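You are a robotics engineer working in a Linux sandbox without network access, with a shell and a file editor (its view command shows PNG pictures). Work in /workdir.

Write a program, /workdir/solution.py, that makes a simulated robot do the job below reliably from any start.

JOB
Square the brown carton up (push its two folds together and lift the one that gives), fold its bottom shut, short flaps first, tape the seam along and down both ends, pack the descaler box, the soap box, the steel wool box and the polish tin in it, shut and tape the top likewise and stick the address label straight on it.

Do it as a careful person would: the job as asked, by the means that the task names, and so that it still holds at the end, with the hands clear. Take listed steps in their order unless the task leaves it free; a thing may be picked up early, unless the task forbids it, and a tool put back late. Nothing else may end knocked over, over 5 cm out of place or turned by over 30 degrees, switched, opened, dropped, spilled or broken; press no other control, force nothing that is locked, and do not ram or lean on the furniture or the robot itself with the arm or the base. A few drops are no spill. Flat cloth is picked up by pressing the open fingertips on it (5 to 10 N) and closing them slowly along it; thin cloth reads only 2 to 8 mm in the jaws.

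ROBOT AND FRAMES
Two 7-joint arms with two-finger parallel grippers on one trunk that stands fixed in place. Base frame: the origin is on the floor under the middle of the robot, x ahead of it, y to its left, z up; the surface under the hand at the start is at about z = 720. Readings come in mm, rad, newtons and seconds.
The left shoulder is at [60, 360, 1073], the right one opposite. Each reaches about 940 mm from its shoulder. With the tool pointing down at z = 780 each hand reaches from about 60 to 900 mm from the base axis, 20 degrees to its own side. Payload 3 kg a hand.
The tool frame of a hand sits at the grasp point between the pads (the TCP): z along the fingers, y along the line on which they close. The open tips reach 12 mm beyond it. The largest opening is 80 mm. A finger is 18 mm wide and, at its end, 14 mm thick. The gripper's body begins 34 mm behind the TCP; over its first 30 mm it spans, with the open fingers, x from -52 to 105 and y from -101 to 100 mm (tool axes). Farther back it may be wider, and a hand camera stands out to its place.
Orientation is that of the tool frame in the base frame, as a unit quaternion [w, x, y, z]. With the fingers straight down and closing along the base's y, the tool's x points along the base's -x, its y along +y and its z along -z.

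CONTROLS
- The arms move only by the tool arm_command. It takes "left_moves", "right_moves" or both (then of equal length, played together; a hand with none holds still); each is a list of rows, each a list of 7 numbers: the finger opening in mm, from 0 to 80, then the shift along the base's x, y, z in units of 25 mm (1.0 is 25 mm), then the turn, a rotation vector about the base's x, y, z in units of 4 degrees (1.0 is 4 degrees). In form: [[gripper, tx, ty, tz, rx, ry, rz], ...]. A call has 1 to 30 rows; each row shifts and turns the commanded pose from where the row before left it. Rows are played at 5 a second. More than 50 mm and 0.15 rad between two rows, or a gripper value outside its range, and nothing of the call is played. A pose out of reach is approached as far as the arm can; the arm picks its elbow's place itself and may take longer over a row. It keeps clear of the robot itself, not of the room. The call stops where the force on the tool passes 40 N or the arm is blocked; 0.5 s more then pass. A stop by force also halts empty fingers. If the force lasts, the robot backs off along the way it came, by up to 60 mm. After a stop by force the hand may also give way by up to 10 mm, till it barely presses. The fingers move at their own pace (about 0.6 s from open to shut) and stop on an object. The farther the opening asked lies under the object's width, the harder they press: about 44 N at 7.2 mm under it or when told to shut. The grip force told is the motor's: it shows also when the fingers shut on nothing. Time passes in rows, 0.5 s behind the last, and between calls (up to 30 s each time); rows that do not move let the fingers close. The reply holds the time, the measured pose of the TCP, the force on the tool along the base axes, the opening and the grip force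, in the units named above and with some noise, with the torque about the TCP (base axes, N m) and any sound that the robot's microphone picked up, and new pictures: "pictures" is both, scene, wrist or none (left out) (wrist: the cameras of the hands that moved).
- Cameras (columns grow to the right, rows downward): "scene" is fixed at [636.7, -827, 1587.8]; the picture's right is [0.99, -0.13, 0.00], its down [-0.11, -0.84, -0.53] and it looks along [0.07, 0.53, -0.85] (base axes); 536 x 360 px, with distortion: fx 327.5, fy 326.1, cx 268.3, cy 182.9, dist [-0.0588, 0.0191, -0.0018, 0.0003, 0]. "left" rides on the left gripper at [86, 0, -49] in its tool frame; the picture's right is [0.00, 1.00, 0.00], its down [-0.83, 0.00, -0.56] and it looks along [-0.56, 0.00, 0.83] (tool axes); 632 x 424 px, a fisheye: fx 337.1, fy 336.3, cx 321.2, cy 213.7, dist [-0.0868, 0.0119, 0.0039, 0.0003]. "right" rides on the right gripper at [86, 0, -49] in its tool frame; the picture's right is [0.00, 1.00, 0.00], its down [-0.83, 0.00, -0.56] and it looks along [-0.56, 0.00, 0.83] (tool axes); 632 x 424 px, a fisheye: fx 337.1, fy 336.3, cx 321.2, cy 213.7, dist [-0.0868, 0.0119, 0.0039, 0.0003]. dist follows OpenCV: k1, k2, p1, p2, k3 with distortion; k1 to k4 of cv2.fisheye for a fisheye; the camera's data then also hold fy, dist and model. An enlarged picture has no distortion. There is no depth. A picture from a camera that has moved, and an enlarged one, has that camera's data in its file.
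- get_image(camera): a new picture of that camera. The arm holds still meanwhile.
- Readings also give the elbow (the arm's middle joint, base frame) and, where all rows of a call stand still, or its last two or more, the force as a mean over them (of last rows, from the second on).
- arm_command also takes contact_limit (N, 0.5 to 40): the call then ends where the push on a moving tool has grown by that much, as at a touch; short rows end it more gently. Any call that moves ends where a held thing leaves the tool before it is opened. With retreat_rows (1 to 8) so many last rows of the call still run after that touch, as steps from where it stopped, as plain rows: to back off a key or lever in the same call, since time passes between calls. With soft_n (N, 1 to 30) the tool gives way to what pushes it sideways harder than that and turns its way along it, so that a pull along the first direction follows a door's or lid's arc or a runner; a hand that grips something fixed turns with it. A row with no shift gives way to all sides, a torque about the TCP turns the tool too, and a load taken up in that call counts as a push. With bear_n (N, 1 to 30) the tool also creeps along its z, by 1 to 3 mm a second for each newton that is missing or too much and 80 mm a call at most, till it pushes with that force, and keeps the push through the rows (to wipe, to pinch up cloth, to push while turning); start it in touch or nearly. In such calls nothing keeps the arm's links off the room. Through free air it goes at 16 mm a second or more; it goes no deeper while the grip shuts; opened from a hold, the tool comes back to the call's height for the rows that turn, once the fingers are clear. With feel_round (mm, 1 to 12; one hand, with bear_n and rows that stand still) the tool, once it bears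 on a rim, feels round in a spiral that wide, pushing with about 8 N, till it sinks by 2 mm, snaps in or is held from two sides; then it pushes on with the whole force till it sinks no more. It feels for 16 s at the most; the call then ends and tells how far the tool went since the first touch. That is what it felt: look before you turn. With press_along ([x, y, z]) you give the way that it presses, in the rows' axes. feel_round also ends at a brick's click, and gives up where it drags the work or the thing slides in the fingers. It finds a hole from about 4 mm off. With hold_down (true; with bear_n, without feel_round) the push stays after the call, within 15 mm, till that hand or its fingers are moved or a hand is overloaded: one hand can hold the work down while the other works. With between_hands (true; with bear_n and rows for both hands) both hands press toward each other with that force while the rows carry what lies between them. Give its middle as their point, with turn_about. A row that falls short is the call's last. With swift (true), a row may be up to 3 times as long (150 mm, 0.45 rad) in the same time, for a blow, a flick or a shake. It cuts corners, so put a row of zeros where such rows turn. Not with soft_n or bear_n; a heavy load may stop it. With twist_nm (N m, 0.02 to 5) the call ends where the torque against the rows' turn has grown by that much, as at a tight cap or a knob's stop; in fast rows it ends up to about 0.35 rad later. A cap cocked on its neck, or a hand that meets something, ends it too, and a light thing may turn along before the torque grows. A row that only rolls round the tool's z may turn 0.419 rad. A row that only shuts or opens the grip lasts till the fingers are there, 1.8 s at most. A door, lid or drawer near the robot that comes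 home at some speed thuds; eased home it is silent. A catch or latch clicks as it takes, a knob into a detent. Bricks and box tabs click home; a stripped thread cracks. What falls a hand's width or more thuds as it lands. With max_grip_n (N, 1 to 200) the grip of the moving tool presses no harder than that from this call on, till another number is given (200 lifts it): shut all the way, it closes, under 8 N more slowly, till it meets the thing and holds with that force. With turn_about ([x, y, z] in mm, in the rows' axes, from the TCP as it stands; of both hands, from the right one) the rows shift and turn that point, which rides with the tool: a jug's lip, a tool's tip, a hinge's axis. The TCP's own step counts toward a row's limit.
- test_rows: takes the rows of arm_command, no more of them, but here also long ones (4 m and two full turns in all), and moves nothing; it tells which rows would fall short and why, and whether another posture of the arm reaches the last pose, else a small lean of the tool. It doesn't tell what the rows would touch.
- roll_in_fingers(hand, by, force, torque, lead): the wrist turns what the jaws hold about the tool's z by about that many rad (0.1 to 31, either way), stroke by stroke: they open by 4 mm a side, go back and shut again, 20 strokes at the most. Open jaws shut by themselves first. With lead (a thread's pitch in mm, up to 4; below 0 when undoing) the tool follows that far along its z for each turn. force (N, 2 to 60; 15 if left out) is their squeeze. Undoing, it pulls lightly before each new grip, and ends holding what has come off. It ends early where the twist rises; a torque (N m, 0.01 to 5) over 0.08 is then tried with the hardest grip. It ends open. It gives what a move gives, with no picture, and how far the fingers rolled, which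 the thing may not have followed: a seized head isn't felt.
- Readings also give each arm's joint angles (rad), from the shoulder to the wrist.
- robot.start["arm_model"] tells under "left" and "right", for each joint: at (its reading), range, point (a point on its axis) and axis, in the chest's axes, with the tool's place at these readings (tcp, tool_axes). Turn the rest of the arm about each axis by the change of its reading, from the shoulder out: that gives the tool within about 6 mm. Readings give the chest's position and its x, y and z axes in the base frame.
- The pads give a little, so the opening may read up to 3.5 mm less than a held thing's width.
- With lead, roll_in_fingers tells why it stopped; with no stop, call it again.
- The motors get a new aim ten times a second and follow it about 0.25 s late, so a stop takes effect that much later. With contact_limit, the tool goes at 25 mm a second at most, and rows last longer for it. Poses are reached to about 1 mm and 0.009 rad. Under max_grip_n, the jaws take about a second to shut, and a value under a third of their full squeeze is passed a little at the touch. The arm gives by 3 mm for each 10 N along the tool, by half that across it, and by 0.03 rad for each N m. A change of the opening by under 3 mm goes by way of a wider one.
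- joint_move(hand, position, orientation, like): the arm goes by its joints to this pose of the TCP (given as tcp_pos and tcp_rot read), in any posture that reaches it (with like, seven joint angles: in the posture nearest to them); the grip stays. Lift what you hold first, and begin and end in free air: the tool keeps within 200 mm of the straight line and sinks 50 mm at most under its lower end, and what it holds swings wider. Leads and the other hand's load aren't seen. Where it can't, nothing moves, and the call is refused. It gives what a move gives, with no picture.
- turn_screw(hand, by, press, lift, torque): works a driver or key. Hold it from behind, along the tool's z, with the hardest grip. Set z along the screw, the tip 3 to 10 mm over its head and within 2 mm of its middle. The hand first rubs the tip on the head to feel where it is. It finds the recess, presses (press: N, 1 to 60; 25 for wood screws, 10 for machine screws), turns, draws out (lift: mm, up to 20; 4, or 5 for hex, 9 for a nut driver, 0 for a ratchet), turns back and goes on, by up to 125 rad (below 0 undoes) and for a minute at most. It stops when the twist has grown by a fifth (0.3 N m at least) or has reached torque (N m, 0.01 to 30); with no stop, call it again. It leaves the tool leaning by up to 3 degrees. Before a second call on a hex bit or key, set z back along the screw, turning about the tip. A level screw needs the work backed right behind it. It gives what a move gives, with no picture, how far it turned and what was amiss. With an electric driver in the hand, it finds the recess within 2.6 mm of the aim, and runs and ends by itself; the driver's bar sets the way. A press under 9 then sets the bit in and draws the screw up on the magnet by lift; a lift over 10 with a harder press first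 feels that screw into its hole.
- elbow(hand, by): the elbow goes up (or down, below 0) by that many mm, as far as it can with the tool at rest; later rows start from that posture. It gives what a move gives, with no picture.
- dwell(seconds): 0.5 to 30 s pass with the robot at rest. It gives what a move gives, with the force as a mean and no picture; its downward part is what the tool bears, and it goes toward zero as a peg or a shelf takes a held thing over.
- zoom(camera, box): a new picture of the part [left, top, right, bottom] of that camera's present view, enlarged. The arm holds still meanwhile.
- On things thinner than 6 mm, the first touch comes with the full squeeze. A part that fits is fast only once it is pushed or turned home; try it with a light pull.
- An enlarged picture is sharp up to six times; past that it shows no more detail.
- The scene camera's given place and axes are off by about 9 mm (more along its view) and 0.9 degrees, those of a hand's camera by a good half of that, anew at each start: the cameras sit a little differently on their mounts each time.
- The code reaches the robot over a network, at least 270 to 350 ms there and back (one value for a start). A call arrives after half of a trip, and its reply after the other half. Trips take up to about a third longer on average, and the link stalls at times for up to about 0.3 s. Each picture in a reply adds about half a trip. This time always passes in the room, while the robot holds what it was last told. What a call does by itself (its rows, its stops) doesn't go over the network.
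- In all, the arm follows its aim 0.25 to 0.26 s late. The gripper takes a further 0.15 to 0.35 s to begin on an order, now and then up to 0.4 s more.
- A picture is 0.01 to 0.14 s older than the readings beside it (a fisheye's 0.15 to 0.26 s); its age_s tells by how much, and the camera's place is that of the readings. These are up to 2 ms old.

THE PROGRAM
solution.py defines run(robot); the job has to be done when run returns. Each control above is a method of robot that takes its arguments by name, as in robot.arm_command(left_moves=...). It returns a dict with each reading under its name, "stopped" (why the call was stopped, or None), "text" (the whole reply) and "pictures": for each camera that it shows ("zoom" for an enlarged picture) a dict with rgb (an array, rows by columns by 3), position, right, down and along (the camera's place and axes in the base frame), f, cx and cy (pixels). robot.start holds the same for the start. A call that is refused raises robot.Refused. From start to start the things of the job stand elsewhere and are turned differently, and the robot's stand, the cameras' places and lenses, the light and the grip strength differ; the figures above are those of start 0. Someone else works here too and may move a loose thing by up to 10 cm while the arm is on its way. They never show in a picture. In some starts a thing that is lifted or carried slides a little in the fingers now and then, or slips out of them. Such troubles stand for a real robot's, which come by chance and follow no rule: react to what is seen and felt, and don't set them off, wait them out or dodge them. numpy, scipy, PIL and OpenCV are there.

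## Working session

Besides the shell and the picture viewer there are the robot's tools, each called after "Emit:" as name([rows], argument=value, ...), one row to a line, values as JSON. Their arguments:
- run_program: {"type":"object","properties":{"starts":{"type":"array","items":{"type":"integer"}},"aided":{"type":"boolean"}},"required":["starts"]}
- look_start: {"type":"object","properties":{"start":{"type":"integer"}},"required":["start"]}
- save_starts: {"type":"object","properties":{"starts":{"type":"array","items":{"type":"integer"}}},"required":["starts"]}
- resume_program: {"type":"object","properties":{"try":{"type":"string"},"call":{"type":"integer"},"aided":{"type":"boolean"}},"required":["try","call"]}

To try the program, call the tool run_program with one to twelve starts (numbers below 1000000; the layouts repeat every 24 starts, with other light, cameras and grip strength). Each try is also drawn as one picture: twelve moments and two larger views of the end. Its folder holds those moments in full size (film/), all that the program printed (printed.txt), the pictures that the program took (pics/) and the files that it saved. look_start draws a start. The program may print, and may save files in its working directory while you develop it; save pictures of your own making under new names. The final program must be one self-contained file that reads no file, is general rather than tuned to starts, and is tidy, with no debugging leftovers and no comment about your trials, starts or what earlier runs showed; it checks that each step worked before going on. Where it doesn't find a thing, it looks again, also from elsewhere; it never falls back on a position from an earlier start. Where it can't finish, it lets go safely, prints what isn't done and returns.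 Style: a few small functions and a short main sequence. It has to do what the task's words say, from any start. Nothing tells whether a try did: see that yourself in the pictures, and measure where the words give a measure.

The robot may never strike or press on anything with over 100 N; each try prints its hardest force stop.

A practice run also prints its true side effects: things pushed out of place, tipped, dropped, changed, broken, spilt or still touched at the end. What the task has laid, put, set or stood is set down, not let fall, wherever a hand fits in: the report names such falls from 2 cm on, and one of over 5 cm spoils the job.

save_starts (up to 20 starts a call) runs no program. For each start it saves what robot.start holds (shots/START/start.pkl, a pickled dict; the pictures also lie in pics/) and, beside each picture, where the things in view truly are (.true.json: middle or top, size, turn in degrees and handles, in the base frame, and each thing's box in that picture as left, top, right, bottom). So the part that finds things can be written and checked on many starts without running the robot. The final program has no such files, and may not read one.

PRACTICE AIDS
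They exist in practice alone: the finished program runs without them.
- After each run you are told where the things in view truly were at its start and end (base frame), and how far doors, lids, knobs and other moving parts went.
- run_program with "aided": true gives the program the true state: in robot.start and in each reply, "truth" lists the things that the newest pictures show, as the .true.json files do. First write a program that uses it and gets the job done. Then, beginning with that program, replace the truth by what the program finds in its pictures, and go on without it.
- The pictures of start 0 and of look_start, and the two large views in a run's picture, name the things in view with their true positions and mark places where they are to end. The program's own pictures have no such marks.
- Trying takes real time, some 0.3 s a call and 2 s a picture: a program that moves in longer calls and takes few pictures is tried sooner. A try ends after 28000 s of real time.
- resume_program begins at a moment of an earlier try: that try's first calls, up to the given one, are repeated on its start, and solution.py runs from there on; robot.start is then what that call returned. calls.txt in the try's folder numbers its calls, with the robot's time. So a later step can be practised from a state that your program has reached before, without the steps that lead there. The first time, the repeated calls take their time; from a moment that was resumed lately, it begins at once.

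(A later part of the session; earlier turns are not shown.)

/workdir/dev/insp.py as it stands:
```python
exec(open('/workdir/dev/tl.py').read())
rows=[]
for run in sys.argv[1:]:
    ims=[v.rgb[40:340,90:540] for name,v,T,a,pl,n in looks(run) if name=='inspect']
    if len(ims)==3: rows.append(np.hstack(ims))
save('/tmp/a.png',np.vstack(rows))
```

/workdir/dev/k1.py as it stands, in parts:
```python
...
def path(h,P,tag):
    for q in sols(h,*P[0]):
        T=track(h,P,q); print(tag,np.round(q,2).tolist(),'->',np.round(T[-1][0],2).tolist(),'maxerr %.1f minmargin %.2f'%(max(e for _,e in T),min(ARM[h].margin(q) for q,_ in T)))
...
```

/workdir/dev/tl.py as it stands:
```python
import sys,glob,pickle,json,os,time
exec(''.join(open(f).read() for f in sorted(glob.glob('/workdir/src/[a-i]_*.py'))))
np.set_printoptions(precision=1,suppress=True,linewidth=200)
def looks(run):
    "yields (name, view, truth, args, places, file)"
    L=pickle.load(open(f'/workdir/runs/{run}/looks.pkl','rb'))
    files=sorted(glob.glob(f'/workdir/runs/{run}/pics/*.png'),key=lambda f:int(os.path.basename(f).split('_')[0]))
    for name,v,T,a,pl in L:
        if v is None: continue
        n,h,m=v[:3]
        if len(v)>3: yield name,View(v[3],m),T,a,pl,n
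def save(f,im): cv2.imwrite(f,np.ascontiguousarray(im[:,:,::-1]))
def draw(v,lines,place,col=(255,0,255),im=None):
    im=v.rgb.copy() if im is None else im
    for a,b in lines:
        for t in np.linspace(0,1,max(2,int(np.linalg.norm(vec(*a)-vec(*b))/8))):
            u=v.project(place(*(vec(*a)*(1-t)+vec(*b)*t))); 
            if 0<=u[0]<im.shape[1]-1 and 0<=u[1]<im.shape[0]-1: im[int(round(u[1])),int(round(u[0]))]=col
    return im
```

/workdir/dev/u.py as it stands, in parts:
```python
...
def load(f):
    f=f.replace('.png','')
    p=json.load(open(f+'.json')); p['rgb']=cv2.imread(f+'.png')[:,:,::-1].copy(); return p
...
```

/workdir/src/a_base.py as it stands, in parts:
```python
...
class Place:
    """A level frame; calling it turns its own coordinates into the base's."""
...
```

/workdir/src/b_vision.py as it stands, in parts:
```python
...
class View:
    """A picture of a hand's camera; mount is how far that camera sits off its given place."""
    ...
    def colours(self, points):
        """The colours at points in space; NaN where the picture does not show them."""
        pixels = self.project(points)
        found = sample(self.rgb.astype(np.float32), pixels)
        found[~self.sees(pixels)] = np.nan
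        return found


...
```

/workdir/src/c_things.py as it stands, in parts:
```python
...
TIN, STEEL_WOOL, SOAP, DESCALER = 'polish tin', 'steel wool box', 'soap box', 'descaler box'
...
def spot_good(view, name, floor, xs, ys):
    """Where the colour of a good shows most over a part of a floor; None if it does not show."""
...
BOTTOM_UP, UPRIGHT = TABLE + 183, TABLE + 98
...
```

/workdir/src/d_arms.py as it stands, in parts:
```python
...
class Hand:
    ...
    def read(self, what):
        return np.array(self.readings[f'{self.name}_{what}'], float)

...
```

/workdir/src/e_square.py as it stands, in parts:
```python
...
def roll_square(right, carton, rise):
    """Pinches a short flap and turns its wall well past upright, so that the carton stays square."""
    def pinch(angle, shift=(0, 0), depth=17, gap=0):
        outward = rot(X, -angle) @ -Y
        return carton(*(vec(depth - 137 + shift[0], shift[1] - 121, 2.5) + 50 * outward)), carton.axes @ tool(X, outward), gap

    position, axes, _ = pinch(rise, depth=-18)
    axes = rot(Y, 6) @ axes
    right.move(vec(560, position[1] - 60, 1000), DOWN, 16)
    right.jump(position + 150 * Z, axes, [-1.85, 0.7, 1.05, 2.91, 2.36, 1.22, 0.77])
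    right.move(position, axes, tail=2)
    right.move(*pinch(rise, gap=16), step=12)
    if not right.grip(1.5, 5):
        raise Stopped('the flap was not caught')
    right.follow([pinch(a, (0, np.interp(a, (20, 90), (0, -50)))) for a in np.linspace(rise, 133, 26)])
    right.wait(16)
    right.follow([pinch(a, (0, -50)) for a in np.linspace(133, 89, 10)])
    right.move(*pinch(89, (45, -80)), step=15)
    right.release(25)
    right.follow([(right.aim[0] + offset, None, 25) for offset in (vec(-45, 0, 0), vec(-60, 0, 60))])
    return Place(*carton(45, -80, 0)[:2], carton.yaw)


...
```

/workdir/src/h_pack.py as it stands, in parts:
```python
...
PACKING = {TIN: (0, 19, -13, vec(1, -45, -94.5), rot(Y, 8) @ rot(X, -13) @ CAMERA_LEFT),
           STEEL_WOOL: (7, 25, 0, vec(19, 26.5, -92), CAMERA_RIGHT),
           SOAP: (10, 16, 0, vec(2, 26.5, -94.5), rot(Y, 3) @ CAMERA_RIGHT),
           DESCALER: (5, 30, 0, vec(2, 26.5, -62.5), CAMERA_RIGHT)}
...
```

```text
truly, at the start (base frame, mm): brown carton middle [657.0, -255.0, 722.0], turned -89.0 degrees; descaler box middle [663.0, -60.0, 751.0], turned -166.0 degrees; brown carton inside top [612.0, -256.0, 808.0], turned -89.0 degrees; soap box middle [770.0, -34.0, 742.0], turned -166.0 degrees; steel wool box middle [641.0, 29.0, 747.0], turned -166.0 degrees; polish tin middle [748.0, 55.0, 741.0], turned 104.0 degrees; address label middle [892.0, 43.0, 795.0], turned -87.0 degrees; brown carton left bottom flap middle [567.0, -221.0, 729.0], turned to 0.0 degrees (shut 90.0, open 0.0); brown carton front bottom flap middle [563.0, -257.0, 722.0], turned to 0.0 degrees (shut 90.0, open 0.0); brown carton back bottom flap middle [565.0, -426.0, 732.0], turned to 0.0 degrees (shut 90.0, open 0.0); brown carton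 left wall middle [657.0, -220.0, 729.0], turned to 2.0 degrees (shut 90.0, open 0.0); brown carton right bottom flap middle [570.0, -461.0, 725.0], turned to -0.0 degrees (shut 90.0, open 0.0); brown carton back wall middle [659.0, -425.0, 732.0], turned to 178.0 degrees (shut 90.0, open 0.0); brown carton right wall middle [659.0, -461.0, 725.0], turned to 2.0 degrees (shut 90.0, open 0.0); brown carton left top flap middle [747.0, -219.0, 729.0], turned to 0.0 degrees (shut 90.0, open 0.0); brown carton front top flap middle [751.0, -254.0, 722.0], turned to 0.0 degrees (shut 90.0, open 0.0)
truly, at the end (base frame, mm): brown carton middle [626.0, -230.0, 772.0], turned -1.0 degrees; descaler box middle [633.0, -286.0, 780.0], turned -91.0 degrees; soap box middle [632.0, -281.0, 739.0], turned -91.0 degrees; steel wool box middle [719.0, -290.0, 748.0], turned -90.0 degrees; polish tin middle [628.0, -362.0, 739.0], turned 11.0 degrees; address label middle [603.0, -274.0, 825.0], turned -91.0 degrees; brown carton front top flap middle [626.0, -273.0, 823.0], turned to 90.1 degrees (shut 90.0, open 0.0); brown carton back top flap middle [631.0, -360.0, 823.0], turned to 89.8 degrees (shut 90.0, open 0.0); brown carton right top flap middle [707.0, -319.0, 819.0], turned to 89.9 degrees (shut 90.0, open 0.0); brown carton left top flap middle [549.0, -314.0, 817.0], turned to 93.2 degrees (shut 90.0, open 0.0); brown carton back wall middle [630.0, -404.0, 772.0], turned to 92.1 degrees (shut 90.0, open 0.0); brown carton left wall middle [506.0, -315.0, 772.0], turned to 87.9 degrees (shut 90.0, open 0.0); brown carton right wall middle [750.0, -319.0, 772.0], turned to 87.9 degrees (shut 90.0, open 0.0); brown carton front bottom flap middle [626.0, -273.0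, 722.0], turned to 90.0 degrees (shut 90.0, open 0.0); brown carton back bottom flap middle [631.0, -360.0, 722.0], turned to 90.0 degrees (shut 90.0, open 0.0); brown carton left bottom flap middle [549.0, -314.0, 725.0], turned to 89.7 degrees (shut 90.0, open 0.0)
truly, parts that move: brown carton left bottom flap turns from 90 (shut) to 0 (open) degrees: 0 at the start, 0 to 156.6 on the way, 89.7 at the end; brown carton front bottom flap turns from 90 (shut) to 0 (open) degrees: 0 at the start, 0 to 90.4 on the way, 90 at the end; brown carton back bottom flap turns from 90 (shut) to 0 (open) degrees: 0 at the start, -3.1 to 90.1 on the way, 90 at the end; brown carton left wall turns from 90 (shut) to 0 (open) degrees: 2 at the start, 2 to 132.5 on the way, 87.9 at the end; brown carton right bottom flap turns from 90 (shut) to 0 (open) degrees: -0 at the start, -0.3 to 153.9 on the way, 89.7 at the end; brown carton back wall turns from 90 (shut) to 0 (open) degrees: 178 at the start, 47.5 to 178 on the way, 92.1 at the end; brown carton right wall turns from 90 (shut) to 0 (open) degrees: 2 at the start, 2 to 132.5 on the way, 87.9 at the end; brown carton left top flap turns from 90 (shut) to 0 (open) degrees: 0 at the start, 0 to 156 on the way, 93.2 at the end

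start 232: the program ran to its end; ended at 1127 s after 445 calls; force stops 0; side effects: none; picture: runs/089_start232/film.png
truly, at the start (base frame, mm): brown carton middle [659.0, -281.0, 722.0], turned -85.0 degrees; descaler box middle [749.0, -57.0, 751.0], turned -97.0 degrees; brown carton inside top [614.0, -284.0, 808.0], turned -85.0 degrees; soap box middle [762.0, 52.0, 742.0], turned -97.0 degrees; steel wool box middle [658.0, -46.0, 747.0], turned -97.0 degrees; polish tin middle [671.0, 63.0, 741.0], turned 173.0 degrees; address label middle [879.0, 39.0, 795.0], turned -76.0 degrees; brown carton back bottom flap middle [579.0, -458.0, 732.0], turned to 0.0 degrees (shut 90.0, open 0.0); brown carton right bottom flap middle [586.0, -492.0, 725.0], turned to -0.0 degrees (shut 90.0, open 0.0); brown carton front bottom flap middle [565.0, -288.0, 722.0], turned to 0.0 degrees (shut 90.0, open 0.0); brown carton back wall middle [673.0, -450.0, 732.0], turned to 178.0 degrees (shut 90.0, open 0.0); brown carton left bottom flap middle [566.0, -253.0, 729.0], turned to 0.0 degrees (shut 90.0, open 0.0); brown carton right wall middle [676.0, -485.0, 725.0], turned to 2.0 degrees (shut 90.0, open 0.0); brown carton left wall middle [656.0, -246.0, 729.0], turned to 2.0 degrees (shut 90.0, open 0.0); brown carton back top flap middle [766.0, -442.0, 732.0], turned to 0.0 degrees (shut 90.0, open 0.0); brown carton right top flap middle [765.0, -478.0, 725.0], turned to -0.0 degrees (shut 90.0, open 0.0)
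truly, at the end (base frame, mm): brown carton middle [639.0, -232.0, 772.0], turned -3.0 degrees; descaler box middle [642.0, -285.0, 780.0], turned -92.0 degrees; soap box middle [642.0, -283.0, 739.0], turned -93.0 degrees; steel wool box middle [732.0, -291.0, 748.0], turned 90.0 degrees; polish tin middle [634.0, -361.0, 739.0], turned 51.0 degrees; address label middle [610.0, -275.0, 825.0], turned -93.0 degrees; brown carton front top flap middle [637.0, -275.0, 823.0], turned to 90.2 degrees (shut 90.0, open 0.0); brown carton back top flap middle [639.0, -362.0, 823.0], turned to 89.8 degrees (shut 90.0, open 0.0); brown carton right top flap middle [717.0, -323.0, 819.0], turned to 89.9 degrees (shut 90.0, open 0.0); brown carton left top flap middle [560.0, -314.0, 817.0], turned to 92.6 degrees (shut 90.0, open 0.0); brown carton back wall middle [638.0, -405.0, 772.0], turned to 92.1 degrees (shut 90.0, open 0.0); brown carton left wall middle [517.0, -313.0, 772.0], turned to 87.9 degrees (shut 90.0, open 0.0); brown carton right wall middle [760.0, -324.0, 772.0], turned to 87.9 degrees (shut 90.0, open 0.0); brown carton front bottom flap middle [637.0, -275.0, 722.0], turned to 90.0 degrees (shut 90.0, open 0.0); brown carton back bottom flap middle [639.0, -362.0, 722.0], turned to 90.0 degrees (shut 90.0, open 0.0); brown carton left bottom flap middle [560.0, -314.0, 725.0], turned to 89.7 degrees (shut 90.0, open 0.0)
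truly, parts that move: brown carton back bottom flap turns from 90 (shut) to 0 (open) degrees: 0 at the start, -2.9 to 90.4 on the way, 90 at the end; brown carton right bottom flap turns from 90 (shut) to 0 (open) degrees: -0 at the start, -0.1 to 155.1 on the way, 89.7 at the end; brown carton front bottom flap turns from 90 (shut) to 0 (open) degrees: 0 at the start, 0 to 90.4 on the way, 90 at the end; brown carton back wall turns from 90 (shut) to 0 (open) degrees: 178 at the start, 46.5 to 178 on the way, 92.1 at the end; brown carton left bottom flap turns from 90 (shut) to 0 (open) degrees: 0 at the start, 0 to 156.8 on the way, 89.7 at the end; brown carton right wall turns from 90 (shut) to 0 (open) degrees: 2 at the start, 2 to 133.5 on the way, 87.9 at the end; brown carton left wall turns from 90 (shut) to 0 (open) degrees: 2 at the start, 2 to 133.5 on the way, 87.9 at the end; brown carton back top flap turns from 90 (shut) to 0 (open) degrees: 0 at the start, -7 to 90.3 on the way, 89.8 at the end

start 234: the program ran to its end; ended at 1073 s after 433 calls; force stops 0; side effects: none; picture: runs/089_start234/film.png
truly, at the start (base frame, mm): brown carton middle [717.0, -335.0, 722.0], turned -82.0 degrees; descaler box middle [712.0, 7.0, 751.0], turned -10.0 degrees; brown carton inside top [673.0, -341.0, 808.0], turned -82.0 degrees; soap box middle [604.0, 26.0, 742.0], turned -10.0 degrees; steel wool box middle [697.0, -84.0, 747.0], turned -10.0 degrees; polish tin middle [588.0, -65.0, 741.0], turned -100.0 degrees; address label middle [847.0, -78.0, 795.0], turned -79.0 degrees; orange t-shirt middle [678.0, 265.0, 751.0]; wash basket middle [800.0, 255.0, 762.0], turned -90.0 degrees; brown carton left bottom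 flap middle [623.0, -313.0, 729.0], turned to 0.0 degrees (shut 90.0, open 0.0); brown carton front bottom flap middle [625.0, -349.0, 722.0], turned to 0.0 degrees (shut 90.0, open 0.0); grey board middle [650.0, -28.0, 723.0], turned -100.0 degrees; brown carton back bottom flap middle [649.0, -517.0, 732.0], turned to 0.0 degrees (shut 90.0, open 0.0); brown carton left wall middle [712.0, -300.0, 729.0], turned to 2.0 degrees (shut 90.0, open 0.0); teal t-shirt middle [930.0, 252.0, 756.0]; label feeder middle [873.0, -73.0, 757.0], turned -79.0 degrees
truly, at the end (base frame, mm): brown carton middle [638.0, -226.0, 772.0], turned -2.0 degrees; descaler box middle [645.0, -282.0, 780.0], turned 88.0 degrees; soap box middle [643.0, -275.0, 739.0], turned 87.0 degrees; steel wool box middle [731.0, -283.0, 748.0], turned 89.0 degrees; polish tin middle [636.0, -358.0, 739.0], turned 171.0 degrees; address label middle [610.0, -269.0, 825.0], turned -92.0 degrees; brown carton front top flap middle [636.0, -270.0, 823.0], turned to 90.1 degrees (shut 90.0, open 0.0); brown carton back top flap middle [639.0, -357.0, 823.0], turned to 89.8 degrees (shut 90.0, open 0.0); brown carton right top flap middle [716.0, -317.0, 819.0], turned to 89.9 degrees (shut 90.0, open 0.0); brown carton left top flap middle [559.0, -309.0, 817.0], turned to 93.2 degrees (shut 90.0, open 0.0); brown carton back wall middle [638.0, -400.0, 772.0], turned to 92.0 degrees (shut 90.0, open 0.0); brown carton left wall middle [516.0, -309.0, 772.0], turned to 88.0 degrees (shut 90.0, open 0.0); brown carton right wall middle [760.0, -318.0, 772.0], turned to 88.0 degrees (shut 90.0, open 0.0); brown carton front bottom flap middle [636.0, -270.0, 722.0], turned to 90.0 degrees (shut 90.0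, open 0.0); brown carton back bottom flap middle [639.0, -357.0, 722.0], turned to 90.0 degrees (shut 90.0, open 0.0); brown carton left bottom flap middle [559.0, -309.0, 725.0], turned to 89.7 degrees (shut 90.0, open 0.0)
truly, parts that move: brown carton left bottom flap turns from 90 (shut) to 0 (open) degrees: 0 at the start, 0 to 155.8 on the way, 89.7 at the end; brown carton front bottom flap turns from 90 (shut) to 0 (open) degrees: 0 at the start, 0 to 90.4 on the way, 90 at the end; brown carton back bottom flap turns from 90 (shut) to 0 (open) degrees: 0 at the start, -3 to 90.2 on the way, 90 at the end; brown carton left wall turns from 90 (shut) to 0 (open) degrees: 2 at the start, 2 to 132.6 on the way, 88 at the end; brown carton back wall turns from 90 (shut) to 0 (open) degrees: 178 at the start, 47.4 to 178 on the way, 92 at the end; brown carton left top flap turns from 90 (shut) to 0 (open) degrees: 0 at the start, 0 to 158.2 on the way, 93.2 at the end; brown carton front top flap turns from 90 (shut) to 0 (open) degrees: 0 at the start, -0.8 to 90.4 on the way, 90.1 at the end; brown carton back top flap turns from 90 (shut) to 0 (open) degrees: 0 at the start, -6.6 to 90.3 on the way, 89.8 at the end

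start 235: the program ran to its end; ended at 1098 s after 433 calls; force stops 0; side effects: none; picture: runs/089_start235/film.png
truly, at the start (base frame, mm): brown carton middle [678.0, -288.0, 722.0], turned -97.0 degrees; descaler box middle [745.0, 51.0, 751.0], turned -16.0 degrees; brown carton inside top [634.0, -283.0, 808.0], turned -97.0 degrees; soap box middle [639.0, 81.0, 742.0], turned -16.0 degrees; steel wool box middle [720.0, -37.0, 747.0], turned -16.0 degrees; polish tin middle [614.0, -8.0, 741.0], turned -106.0 degrees; address label middle [902.0, 50.0, 795.0], turned -97.0 degrees; grey board middle [679.0, 23.0, 723.0], turned -106.0 degrees; brown carton front bottom flap middle [585.0, -277.0, 722.0], turned to 0.0 degrees (shut 90.0, open 0.0); brown carton left bottom flap middle [593.0, -243.0, 729.0], turned to 0.0 degrees (shut 90.0, open 0.0); brown carton back bottom flap middle [565.0, -446.0, 732.0], turned to 0.0 degrees (shut 90.0, open 0.0); orange t-shirt middle [678.0, 315.0, 751.0]; brown carton right bottom flap middle [564.0, -481.0, 725.0], turned to -0.0 degrees (shut 90.0, open 0.0); brown carton left wall middle [682.0, -254.0, 729.0], turned to 2.0 degrees (shut 90.0, open 0.0); brown carton back wall middle [658.0, -457.0, 732.0], turned to 178.0 degrees (shut 90.0, open 0.0); wash basket middle [800.0, 305.0, 762.0], turned -90.0 degrees
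truly, at the end (base frame, mm): brown carton middle [637.0, -230.0, 772.0], turned -3.0 degrees; descaler box middle [644.0, -286.0, 780.0], turned 86.0 degrees; soap box middle [642.0, -280.0, 739.0], turned 86.0 degrees; steel wool box middle [728.0, -287.0, 748.0], turned 89.0 degrees; polish tin middle [633.0, -362.0, 739.0], turned -136.0 degrees; address label middle [612.0, -270.0, 825.0], turned -90.0 degrees; brown carton front top flap middle [634.0, -273.0, 823.0], turned to 90.1 degrees (shut 90.0, open 0.0); brown carton back top flap middle [636.0, -360.0, 823.0], turned to 89.8 degrees (shut 90.0, open 0.0); brown carton right top flap middle [713.0, -322.0, 819.0], turned to 89.9 degrees (shut 90.0, open 0.0); brown carton left top flap middle [556.0, -311.0, 817.0], turned to 93.4 degrees (shut 90.0, open 0.0); brown carton back wall middle [633.0, -403.0, 772.0], turned to 92.2 degrees (shut 90.0, open 0.0); brown carton right wall middle [756.0, -323.0, 772.0], turned to 87.8 degrees (shut 90.0, open 0.0); brown carton left wall middle [513.0, -310.0, 772.0], turned to 87.8 degrees (shut 90.0, open 0.0); brown carton front bottom flap middle [634.0, -273.0, 722.0], turned to 90.0 degrees (shut 90.0, open 0.0); brown carton back bottom flap middle [636.0, -360.0, 722.0], turned to 90.0 degrees (shut 90.0, open 0.0); brown carton left bottom flap middle [556.0, -311.0, 725.0], turned to 89.7 degrees (shut 90.0, open 0.0)
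truly, parts that move: brown carton front bottom flap turns from 90 (shut) to 0 (open) degrees: 0 at the start, 0 to 90.4 on the way, 90 at the end; brown carton left bottom flap turns from 90 (shut) to 0 (open) degrees: 0 at the start, 0 to 156.4 on the way, 89.7 at the end; brown carton back bottom flap turns from 90 (shut) to 0 (open) degrees: 0 at the start, -3.1 to 90.3 on the way, 90 at the end; brown carton right bottom flap turns from 90 (shut) to 0 (open) degrees: -0 at the start, -0.3 to 156.3 on the way, 89.7 at the end; brown carton left wall turns from 90 (shut) to 0 (open) degrees: 2 at the start, 2 to 132.8 on the way, 87.8 at the end; brown carton back wall turns from 90 (shut) to 0 (open) degrees: 178 at the start, 47.2 to 178 on the way, 92.2 at the end; brown carton right wall turns from 90 (shut) to 0 (open) degrees: 2 at the start, 2 to 132.8 on the way, 87.8 at the end; brown carton back top flap turns from 90 (shut) to 0 (open) degrees: 0 at the start, -7.1 to 90.3 on the way, 89.8 at the end

start 236: the program ran to its end; ended at 1053 s after 423 calls; force stops 0; side effects: none; picture: runs/089_start236/film.png
truly, at the start (base frame, mm): brown carton middle [708.0, -240.0, 722.0], turned -100.0 degrees; descaler box middle [735.0, 70.0, 751.0], turned 0.0 degrees; brown carton inside top [665.0, -232.0, 808.0], turned -100.0 degrees; soap box middle [625.0, 70.0, 742.0], turned 0.0 degrees; steel wool box middle [735.0, -22.0, 747.0], turned 0.0 degrees; polish tin middle [625.0, -22.0, 741.0], turned -90.0 degrees; address label middle [884.0, 25.0, 795.0], turned -90.0 degrees; brown carton back bottom flap middle [587.0, -391.0, 732.0], turned to 0.0 degrees (shut 90.0, open 0.0); orange t-shirt middle [678.0,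 315.0, 751.0]; brown carton front bottom flap middle [616.0, -224.0, 722.0], turned to 0.0 degrees (shut 90.0, open 0.0); brown carton right bottom flap middle [584.0, -426.0, 725.0], turned to -0.0 degrees (shut 90.0, open 0.0); brown carton left bottom flap middle [626.0, -190.0, 729.0], turned to 0.0 degrees (shut 90.0, open 0.0); brown carton back wall middle [679.0, -407.0, 732.0], turned to 178.0 degrees (shut 90.0, open 0.0); grey board middle [680.0, 25.0, 723.0], turned -90.0 degrees; brown carton right wall middle [673.0, -442.0, 725.0], turned to 2.0 degrees (shut 90.0, open 0.0); brown carton left wall middle [715.0, -205.0, 729.0], turned to 2.0 degrees (shut 90.0, open 0.0)
truly, at the end (base frame, mm): brown carton middle [634.0, -228.0, 772.0], turned 0.0 degrees; descaler box middle [637.0, -282.0, 780.0], turned 89.0 degrees; soap box middle [638.0, -275.0, 739.0], turned 89.0 degrees; steel wool box middle [724.0, -283.0, 748.0], turned 90.0 degrees; polish tin middle [635.0, -362.0, 739.0], turned 180.0 degrees; address label middle [608.0, -271.0, 825.0], turned -90.0 degrees; brown carton front top flap middle [634.0, -271.0, 823.0], turned to 90.1 degrees (shut 90.0, open 0.0); brown carton back top flap middle [640.0, -359.0, 823.0], turned to 89.9 degrees (shut 90.0, open 0.0); brown carton left top flap middle [558.0, -314.0, 817.0], turned to 92.5 degrees (shut 90.0, open 0.0); brown carton right top flap middle [716.0, -316.0, 819.0], turned to 89.9 degrees (shut 90.0, open 0.0); brown carton back wall middle [640.0, -402.0, 772.0], turned to 92.0 degrees (shut 90.0, open 0.0); brown carton left wall middle [515.0, -315.0, 772.0], turned to 88.0 degrees (shut 90.0, open 0.0); brown carton right wall middle [759.0, -315.0, 772.0], turned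 to 88.0 degrees (shut 90.0, open 0.0); brown carton front bottom flap middle [634.0, -271.0, 722.0], turned to 90.0 degrees (shut 90.0, open 0.0); brown carton left bottom flap middle [558.0, -314.0, 725.0], turned to 89.7 degrees (shut 90.0, open 0.0); brown carton back bottom flap middle [640.0, -359.0, 722.0], turned to 90.0 degrees (shut 90.0, open 0.0)
truly, parts that move: brown carton back bottom flap turns from 90 (shut) to 0 (open) degrees: 0 at the start, -3 to 90.2 on the way, 90 at the end; brown carton front bottom flap turns from 90 (shut) to 0 (open) degrees: 0 at the start, 0 to 90.4 on the way, 90 at the end; brown carton right bottom flap turns from 90 (shut) to 0 (open) degrees: -0 at the start, -0.3 to 156.4 on the way, 89.7 at the end; brown carton left bottom flap turns from 90 (shut) to 0 (open) degrees: 0 at the start, 0 to 157.7 on the way, 89.7 at the end; brown carton back wall turns from 90 (shut) to 0 (open) degrees: 178 at the start, 47.3 to 178 on the way, 92 at the end; brown carton right wall turns from 90 (shut) to 0 (open) degrees: 2 at the start, 2 to 132.7 on the way, 88 at the end; brown carton left wall turns from 90 (shut) to 0 (open) degrees: 2 at the start, 2 to 132.7 on the way, 88 at the end; brown carton back top flap turns from 90 (shut) to 0 (open) degrees: 0 at the start, -5.1 to 90.3 on the way, 89.9 at the end

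start 237: the program ran to its end; ended at 1122 s after 451 calls; force stops 0; side effects: none; picture: runs/089_start237/film.png
truly, at the start (base frame, mm): brown carton middle [710.0, -250.0, 722.0], turned -90.0 degrees; descaler box middle [735.0, 70.0, 751.0], turned 0.0 degrees; brown carton inside top [665.0, -250.0, 808.0], turned -90.0 degrees; soap box middle [625.0, 70.0, 742.0], turned 0.0 degrees; steel wool box middle [735.0, -22.0, 747.0], turned 0.0 degrees; polish tin middle [625.0, -22.0, 741.0], turned -90.0 degrees; address label middle [884.0, 25.0, 795.0], turned -90.0 degrees; brown carton front bottom flap middle [616.0, -250.0, 722.0], turned to 0.0 degrees (shut 90.0, open 0.0); brown carton left bottom flap middle [620.0, -215.0, 729.0], turned to 0.0 degrees (shut 90.0, open 0.0); brown carton back bottom flap middle [616.0, -420.0, 732.0], turned to 0.0 degrees (shut 90.0, open 0.0); brown carton left wall middle [710.0, -215.0, 729.0], turned to 2.0 degrees (shut 90.0, open 0.0); brown carton right bottom flap middle [620.0, -455.0, 725.0], turned to -0.0 degrees (shut 90.0, open 0.0); grey board middle [680.0, 25.0, 723.0], turned -90.0 degrees; orange t-shirt middle [678.0, 315.0, 751.0]; brown carton back wall middle [710.0, -420.0, 732.0], turned to 178.0 degrees (shut 90.0, open 0.0); brown carton right wall middle [710.0, -455.0, 725.0], turned to 2.0 degrees (shut 90.0, open 0.0)
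truly, at the end (base frame, mm): brown carton middle [647.0, -228.0, 772.0], turned -4.0 degrees; descaler box middle [647.0, -287.0, 782.0], turned 87.0 degrees; soap box middle [652.0, -276.0, 741.0], turned 87.0 degrees; steel wool box middle [736.0, -287.0, 748.0], turned 87.0 degrees; polish tin middle [639.0, -358.0, 739.0], turned 176.0 degrees; address label middle [615.0, -275.0, 825.0], turned -95.0 degrees; brown carton front top flap middle [643.0, -271.0, 823.0], turned to 89.8 degrees (shut 90.0, open 0.0); brown carton back top flap middle [642.0, -359.0, 823.0], turned to 89.7 degrees (shut 90.0, open 0.0); brown carton right top flap middle [721.0, -322.0, 819.0], turned to 89.7 degrees (shut 90.0, open 0.0); brown carton left top flap middle [564.0, -308.0, 817.0], turned to 93.3 degrees (shut 90.0, open 0.0); brown carton back wall middle [639.0, -402.0, 772.0], turned to 91.9 degrees (shut 90.0, open 0.0); brown carton right wall middle [764.0, -324.0, 772.0], turned to 88.1 degrees (shut 90.0, open 0.0); brown carton left wall middle [521.0, -306.0, 772.0], turned to 88.1 degrees (shut 90.0, open 0.0); brown carton back bottom flap middle [642.0, -359.0, 722.0], turned to 90.0 degrees (shut 90.0, open 0.0); brown carton left bottom flap middle [565.0, -308.0, 725.0], turned to 89.7 degrees (shut 90.0, open 0.0); orange t-shirt middle [678.0, 315.0, 751.0]
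truly, parts that move: brown carton front bottom flap turns from 90 (shut) to 0 (open) degrees: 0 at the start, -0.1 to 90.4 on the way, 90 at the end; brown carton left bottom flap turns from 90 (shut) to 0 (open) degrees: 0 at the start, 0 to 157.8 on the way, 89.7 at the end; brown carton back bottom flap turns from 90 (shut) to 0 (open) degrees: 0 at the start, -2.7 to 90.4 on the way, 90 at the end; brown carton left wall turns from 90 (shut) to 0 (open) degrees: 2 at the start, 2 to 132.3 on the way, 88.1 at the end; brown carton right bottom flap turns from 90 (shut) to 0 (open) degrees: -0 at the start, -0.4 to 156.7 on the way, 89.7 at the end; brown carton back wall turns from 90 (shut) to 0 (open) degrees: 178 at the start, 47.7 to 178 on the way, 91.9 at the end; brown carton right wall turns from 90 (shut) to 0 (open) degrees: 2 at the start, 2 to 132.3 on the way, 88.1 at the end; brown carton back top flap turns from 90 (shut) to 0 (open) degrees: 0 at the start, -7 to 90.3 on the way, 89.7 at the end
```

```bash
cd /workdir; cat runs/089_*/printed.txt | head; ls runs/089_start217 runs/089_start217/film | head -30; ls runs/089_start217/pics | tail -4; python3 - <<'E'
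import glob,os,cv2,numpy as np
ims=[]
for r in sorted(glob.glob('/workdir/runs/089_*')):
    f=sorted(glob.glob(r+'/pics/*.png'),key=lambda f:int(os.path.basename(f).split('_')[0]))[-1]
    im=cv2.imread(f)[30:330,110:530].copy(); cv2.putText(im,r[-3:],(5,22),0,0.7,(0,255,255),2); ims.append(im)
cv2.imwrite('/tmp/end.png',np.vstack([np.hstack(ims[i:i+4]) for i in (0,4,8)]))
E
```

```text
runs/089_start217:
calls.txt
film
film.png
pics
printed.txt
solution.py

runs/089_start217/film:
00_0s.png
01_46s.png
02_86s.png
03_116s.png
04_183s.png
05_257s.png
06_355s.png
07_498s.png
08_688s.png
09_805s.png
10_942s.png
11_1056s.png
482_right.json
482_right.png
484_right.json
484_right.png
```

View /tmp/end.png

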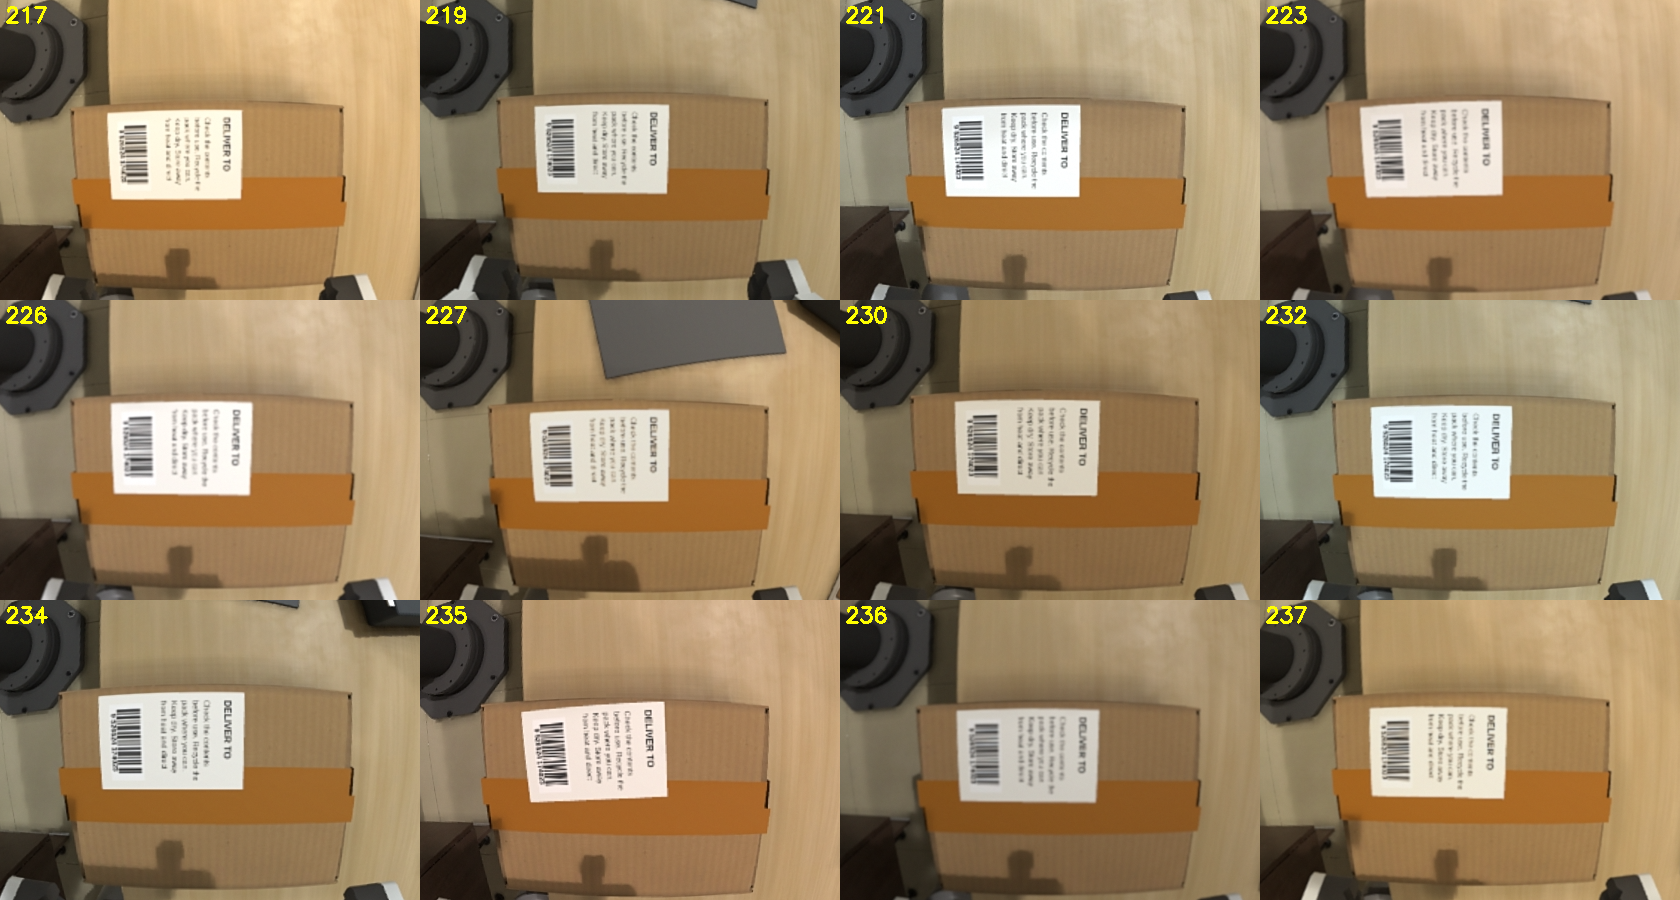

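```bash
cd /workdir; cat runs/089_start217/pics/484_right.json | tr -d '\n ' | cut -c1-400; echo; python3 - <<'E'
exec(open('/workdir/dev/tl.py').read())
out=[]
for r in sorted(glob.glob('/workdir/runs/089_*')):
    first={}
    for f in sorted(glob.glob(r+'/pics/*_right.png'),key=lambda f:int(os.path.basename(f).split('_')[0])):
        d=json.load(open(f[:-3]+'json')); d['rgb']=cv2.imread(f)[:,:,::-1].copy(); d.setdefault('f',d.get('fx'))
        if not -460<d['position'][1]<-170 or int(os.path.basename(f).split('_')[0])<200: continue
        v=View(d,np.zeros(6))
        s={n:spot_good(v,n,Place(635,-315,-2,UPRIGHT+PACKING[n][3][2]),(-115,115),(-80,80)) is not None for n in PACKING}
        if s[TIN] and s[STEEL_WOOL] and s[SOAP]: first.setdefault('a',f)
        if s[TIN] and s[STEEL_WOOL] and s[DESCALER]: first.setdefault('b',f)
    print(r[-3:],[os.path.basename(x) for x in first.values()])
    if r[-3:] in ('219','221','223','226'):
        col=[cv2.imread(first[k])[40:340,110:530].copy() for k in 'ab']; cv2.putText(col[0],r[-3:],(5,22),0,0.7,(0,255,255),2); out.append(np.vstack(col))
cv2.imwrite('/tmp/in.png',cv2.resize(np.hstack(out),None,fx=.8,fy=.8))
E
python3 dev/insp.py 086_start192 086_start204 086_start207 086_start209
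```

```text
{"position":[636.1,-229.7,1094.1],"right":[0.9991,-0.0415,0.0009],"down":[-0.0405,-0.97,0.2398],"along":[-0.009,-0.2396,-0.9709],"f":337.1,"cx":321.2,"cy":213.7,"fy":336.3,"dist":[-0.0868,0.0119,0.0039,0.0003],"model":"fisheye","age_s":0.196}

217 ['324_right.png', '334_right.png']
219 ['328_right.png', '347_right.png']
221 ['314_right.png', '339_right.png']
223 ['317_right.png', '342_right.png']
226 ['367_right.png', '392_right.png']
227 ['309_right.png', '320_right.png']
230 ['302_right.png', '312_right.png']
232 ['342_right.png', '352_right.png']
234 ['325_right.png', '335_right.png']
235 ['329_right.png', '339_right.png']
236 ['315_right.png', '325_right.png']
237 ['346_right.png', '356_right.png']
```

View /tmp/in.png

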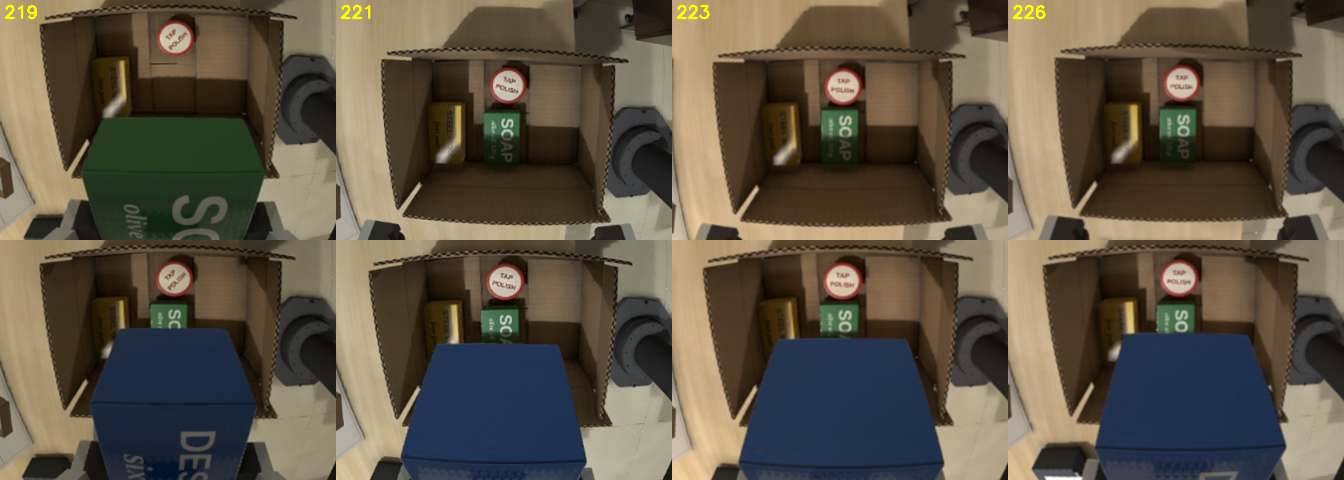

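View /tmp/a.png

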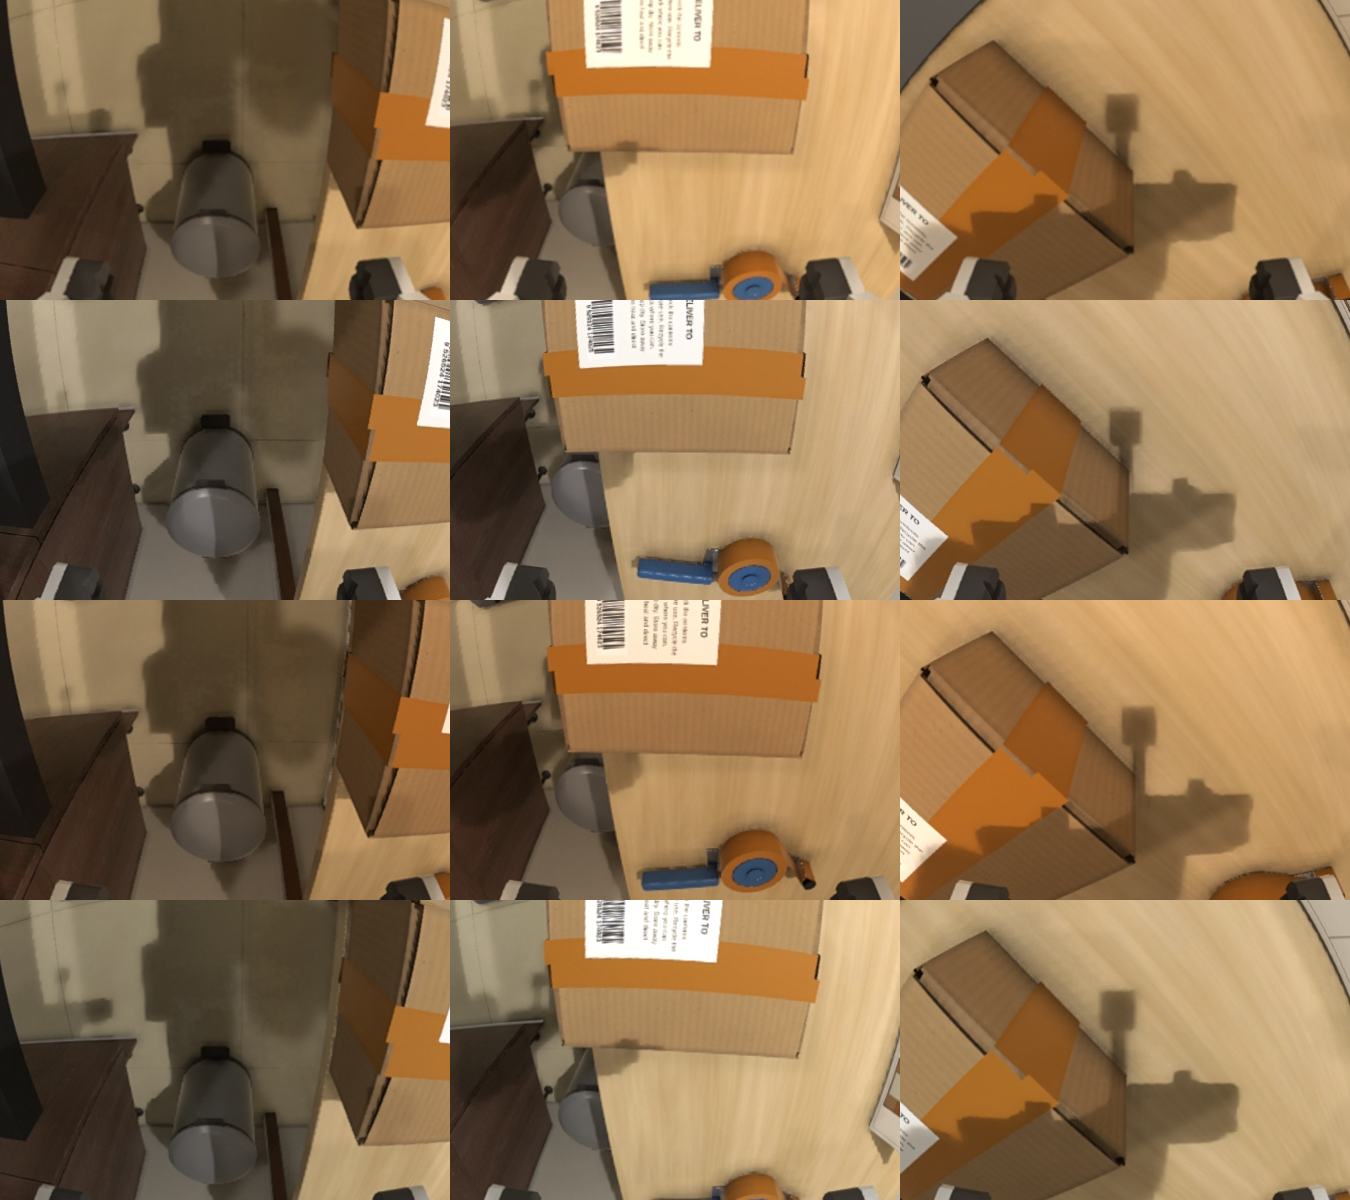

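```bash
cd /workdir; cmp solution.py dev/final_v1.py && cmp solution.py runs/089_start217/solution.py && echo same; sed -n '/^def find_shut/,/^def /p' src/f_flaps.py; sed -n '/^class View/,/^def /p' src/b_vision.py | head -50; grep -n "^UPRIGHT\|BOTTOM_UP =\|UPRIGHT," src/c_things.py
```

```text
same
def find_shut(right, guess):
    poses = [overhead(*guess(dx, dy, 240), guess.yaw - 90, 20) for dx, dy in ((0, 0), (-40, -40), (30, 30))]
    return seek(right, 'the shut carton', skewed(SHUT_CARTON, guess), guess, 20, 8, 0.3, poses)


def draw_in(right, room, box, angles):
class View:
    """A picture of a hand's camera; mount is how far that camera sits off its given place."""

    def __init__(self, picture, mount):
        self.picture, self.rgb = picture, picture['rgb']
        given = np.column_stack([picture['right'], picture['down'], picture['along']])
        self.origin = picture['position'] + given @ mount[:3]
        self.axes = given @ Rotation.from_rotvec(np.radians(mount[3:])).as_matrix()
        self.centre, self.focal = vec(picture['cx'], picture['cy']), vec(picture['f'], picture['fy'])
        self.edges = {}

    def _stretch(self, angle):
        k, a2 = self.picture['dist'], angle * angle
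        return 1 + a2 * (k[0] + a2 * (k[1] + a2 * (k[2] + a2 * k[3])))

    def project(self, points):
        p = (points - self.origin) @ self.axes
        radius = np.hypot(p[..., 0], p[..., 1]) + 1e-9
        angle = np.arctan2(radius, p[..., 2])
        return self.centre + self.focal * p[..., :2] * (angle * self._stretch(angle) / radius)[..., None]

    def rays(self, pixels):
        p = (pixels - self.centre) / self.focal
        angle = radius = np.hypot(p[..., 0], p[..., 1]) + 1e-9
        for _ in range(10):
            angle = radius / self._stretch(angle)
        return np.concatenate([p * (np.sin(angle) / radius)[..., None], np.cos(angle)[..., None]], -1) @ self.axes.T

    def sees(self, pixels):
        """Which pixels lie in the lens's circle and clear of the open fingers."""
        u, v = np.moveaxis(pixels - self.centre, -1, 0)
        inside = (pixels > 3).all(-1) & (pixels < vec(*self.rgb.shape[1::-1]) - 4).all(-1) & (u * u + v * v < 315 ** 2)
        return inside & ((v < 85) | (np.abs(u) < 110))

    def colours(self, points):
        """The colours at points in space; NaN where the picture does not show them."""
        pixels = self.project(points)
        found = sample(self.rgb.astype(np.float32), pixels)
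        found[~self.sees(pixels)] = np.nan
        return found


def sample(image, pixels):
```

```bash
cd /workdir; cat > dev/t_ends.py <<'E'
exec(open('/workdir/dev/tl.py').read())
for r in sorted(glob.glob('/workdir/runs/08[26]_*')):
    L=list(looks(os.path.basename(r))); V=[v for name,v,*_ in L if name=='inspect']
    if len(V)<3: continue
    x,y,yaw=map(float,re.findall(r'shut \(([-\d.]+),([-\d.]+)/([-\d.]+)',open(r+'/log.txt').read())[-1]); box=Place(x,y,yaw,UPRIGHT); o=[]
    for v,e in ((V[0],-1),(V[2],1)):
        def depth(y):
            c=v.colours(np.array([[box(122*e,y+d,z) for z in range(-6,-92,-4)] for d in (-2,0,2)])); return np.median(1-c.min(-1)/(c.max(-1)+1),0)
        d=np.minimum(depth(-10),depth(10))-np.median([depth(-55),depth(55)]); o.append('min %.2f med %.2f '%(d.min(),np.median(d))+''.join('#' if k>.08 else '.' for k in d))
    print(r[-12:],*o)
E
python3 dev/t_ends.py
```

```text
082_start145 min 0.07 med 0.10 #################.##.. min 0.18 med 0.21 ######################
082_start146 min 0.07 med 0.12 ####################.. min 0.16 med 0.20 ######################
082_start147 min 0.07 med 0.14 ####################.. min 0.17 med 0.21 ######################
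082_start148 min -0.31 med 0.12 ############.....##### min 0.19 med 0.23 ######################
082_start149 min 0.05 med 0.17 ####################.. min 0.18 med 0.22 ######################
082_start151 min 0.07 med 0.19 ####################.. min 0.18 med 0.21 ######################
082_start153 min -0.23 med -0.22 ...................... min 0.17 med 0.21 ######################
082_start154 min 0.11 med 0.17 ###################### min 0.18 med 0.22 ######################
082_start157 min 0.07 med 0.14 #####################. min 0.17 med 0.21 ######################
082_start158 min 0.09 med 0.16 ###################### min 0.18 med 0.22 ######################
082_start159 min 0.09 med 0.15 ###################### min 0.16 med 0.20 ######################
082_start161 min -0.22 med -0.21 ...................... min 0.17 med 0.21 ######################
086_start192 min 0.09 med 0.12 ###################### min 0.15 med 0.18 ######################
086_start194 min 0.08 med 0.15 #####################. min 0.20 med 0.23 ######################
086_start196 min 0.09 med 0.14 ###################### min 0.17 med 0.20 ######################
086_start198 min 0.05 med 0.11 #################..... min 0.16 med 0.19 ######################
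086_start200 min 0.08 med 0.14 #####################. min 0.16 med 0.20 ######################
086_start201 min 0.05 med 0.18 ###################... min 0.20 med 0.24 ######################
086_start204 min 0.08 med 0.14 ###################### min 0.17 med 0.21 ######################
086_start205 min 0.09 med 0.12 ###################### min 0.15 med 0.19 ######################
086_start207 min 0.09 med 0.14 ###################### min 0.14 med 0.17 ######################
086_start209 min 0.09 med 0.13 ###################### min 0.18 med 0.21 ######################
```

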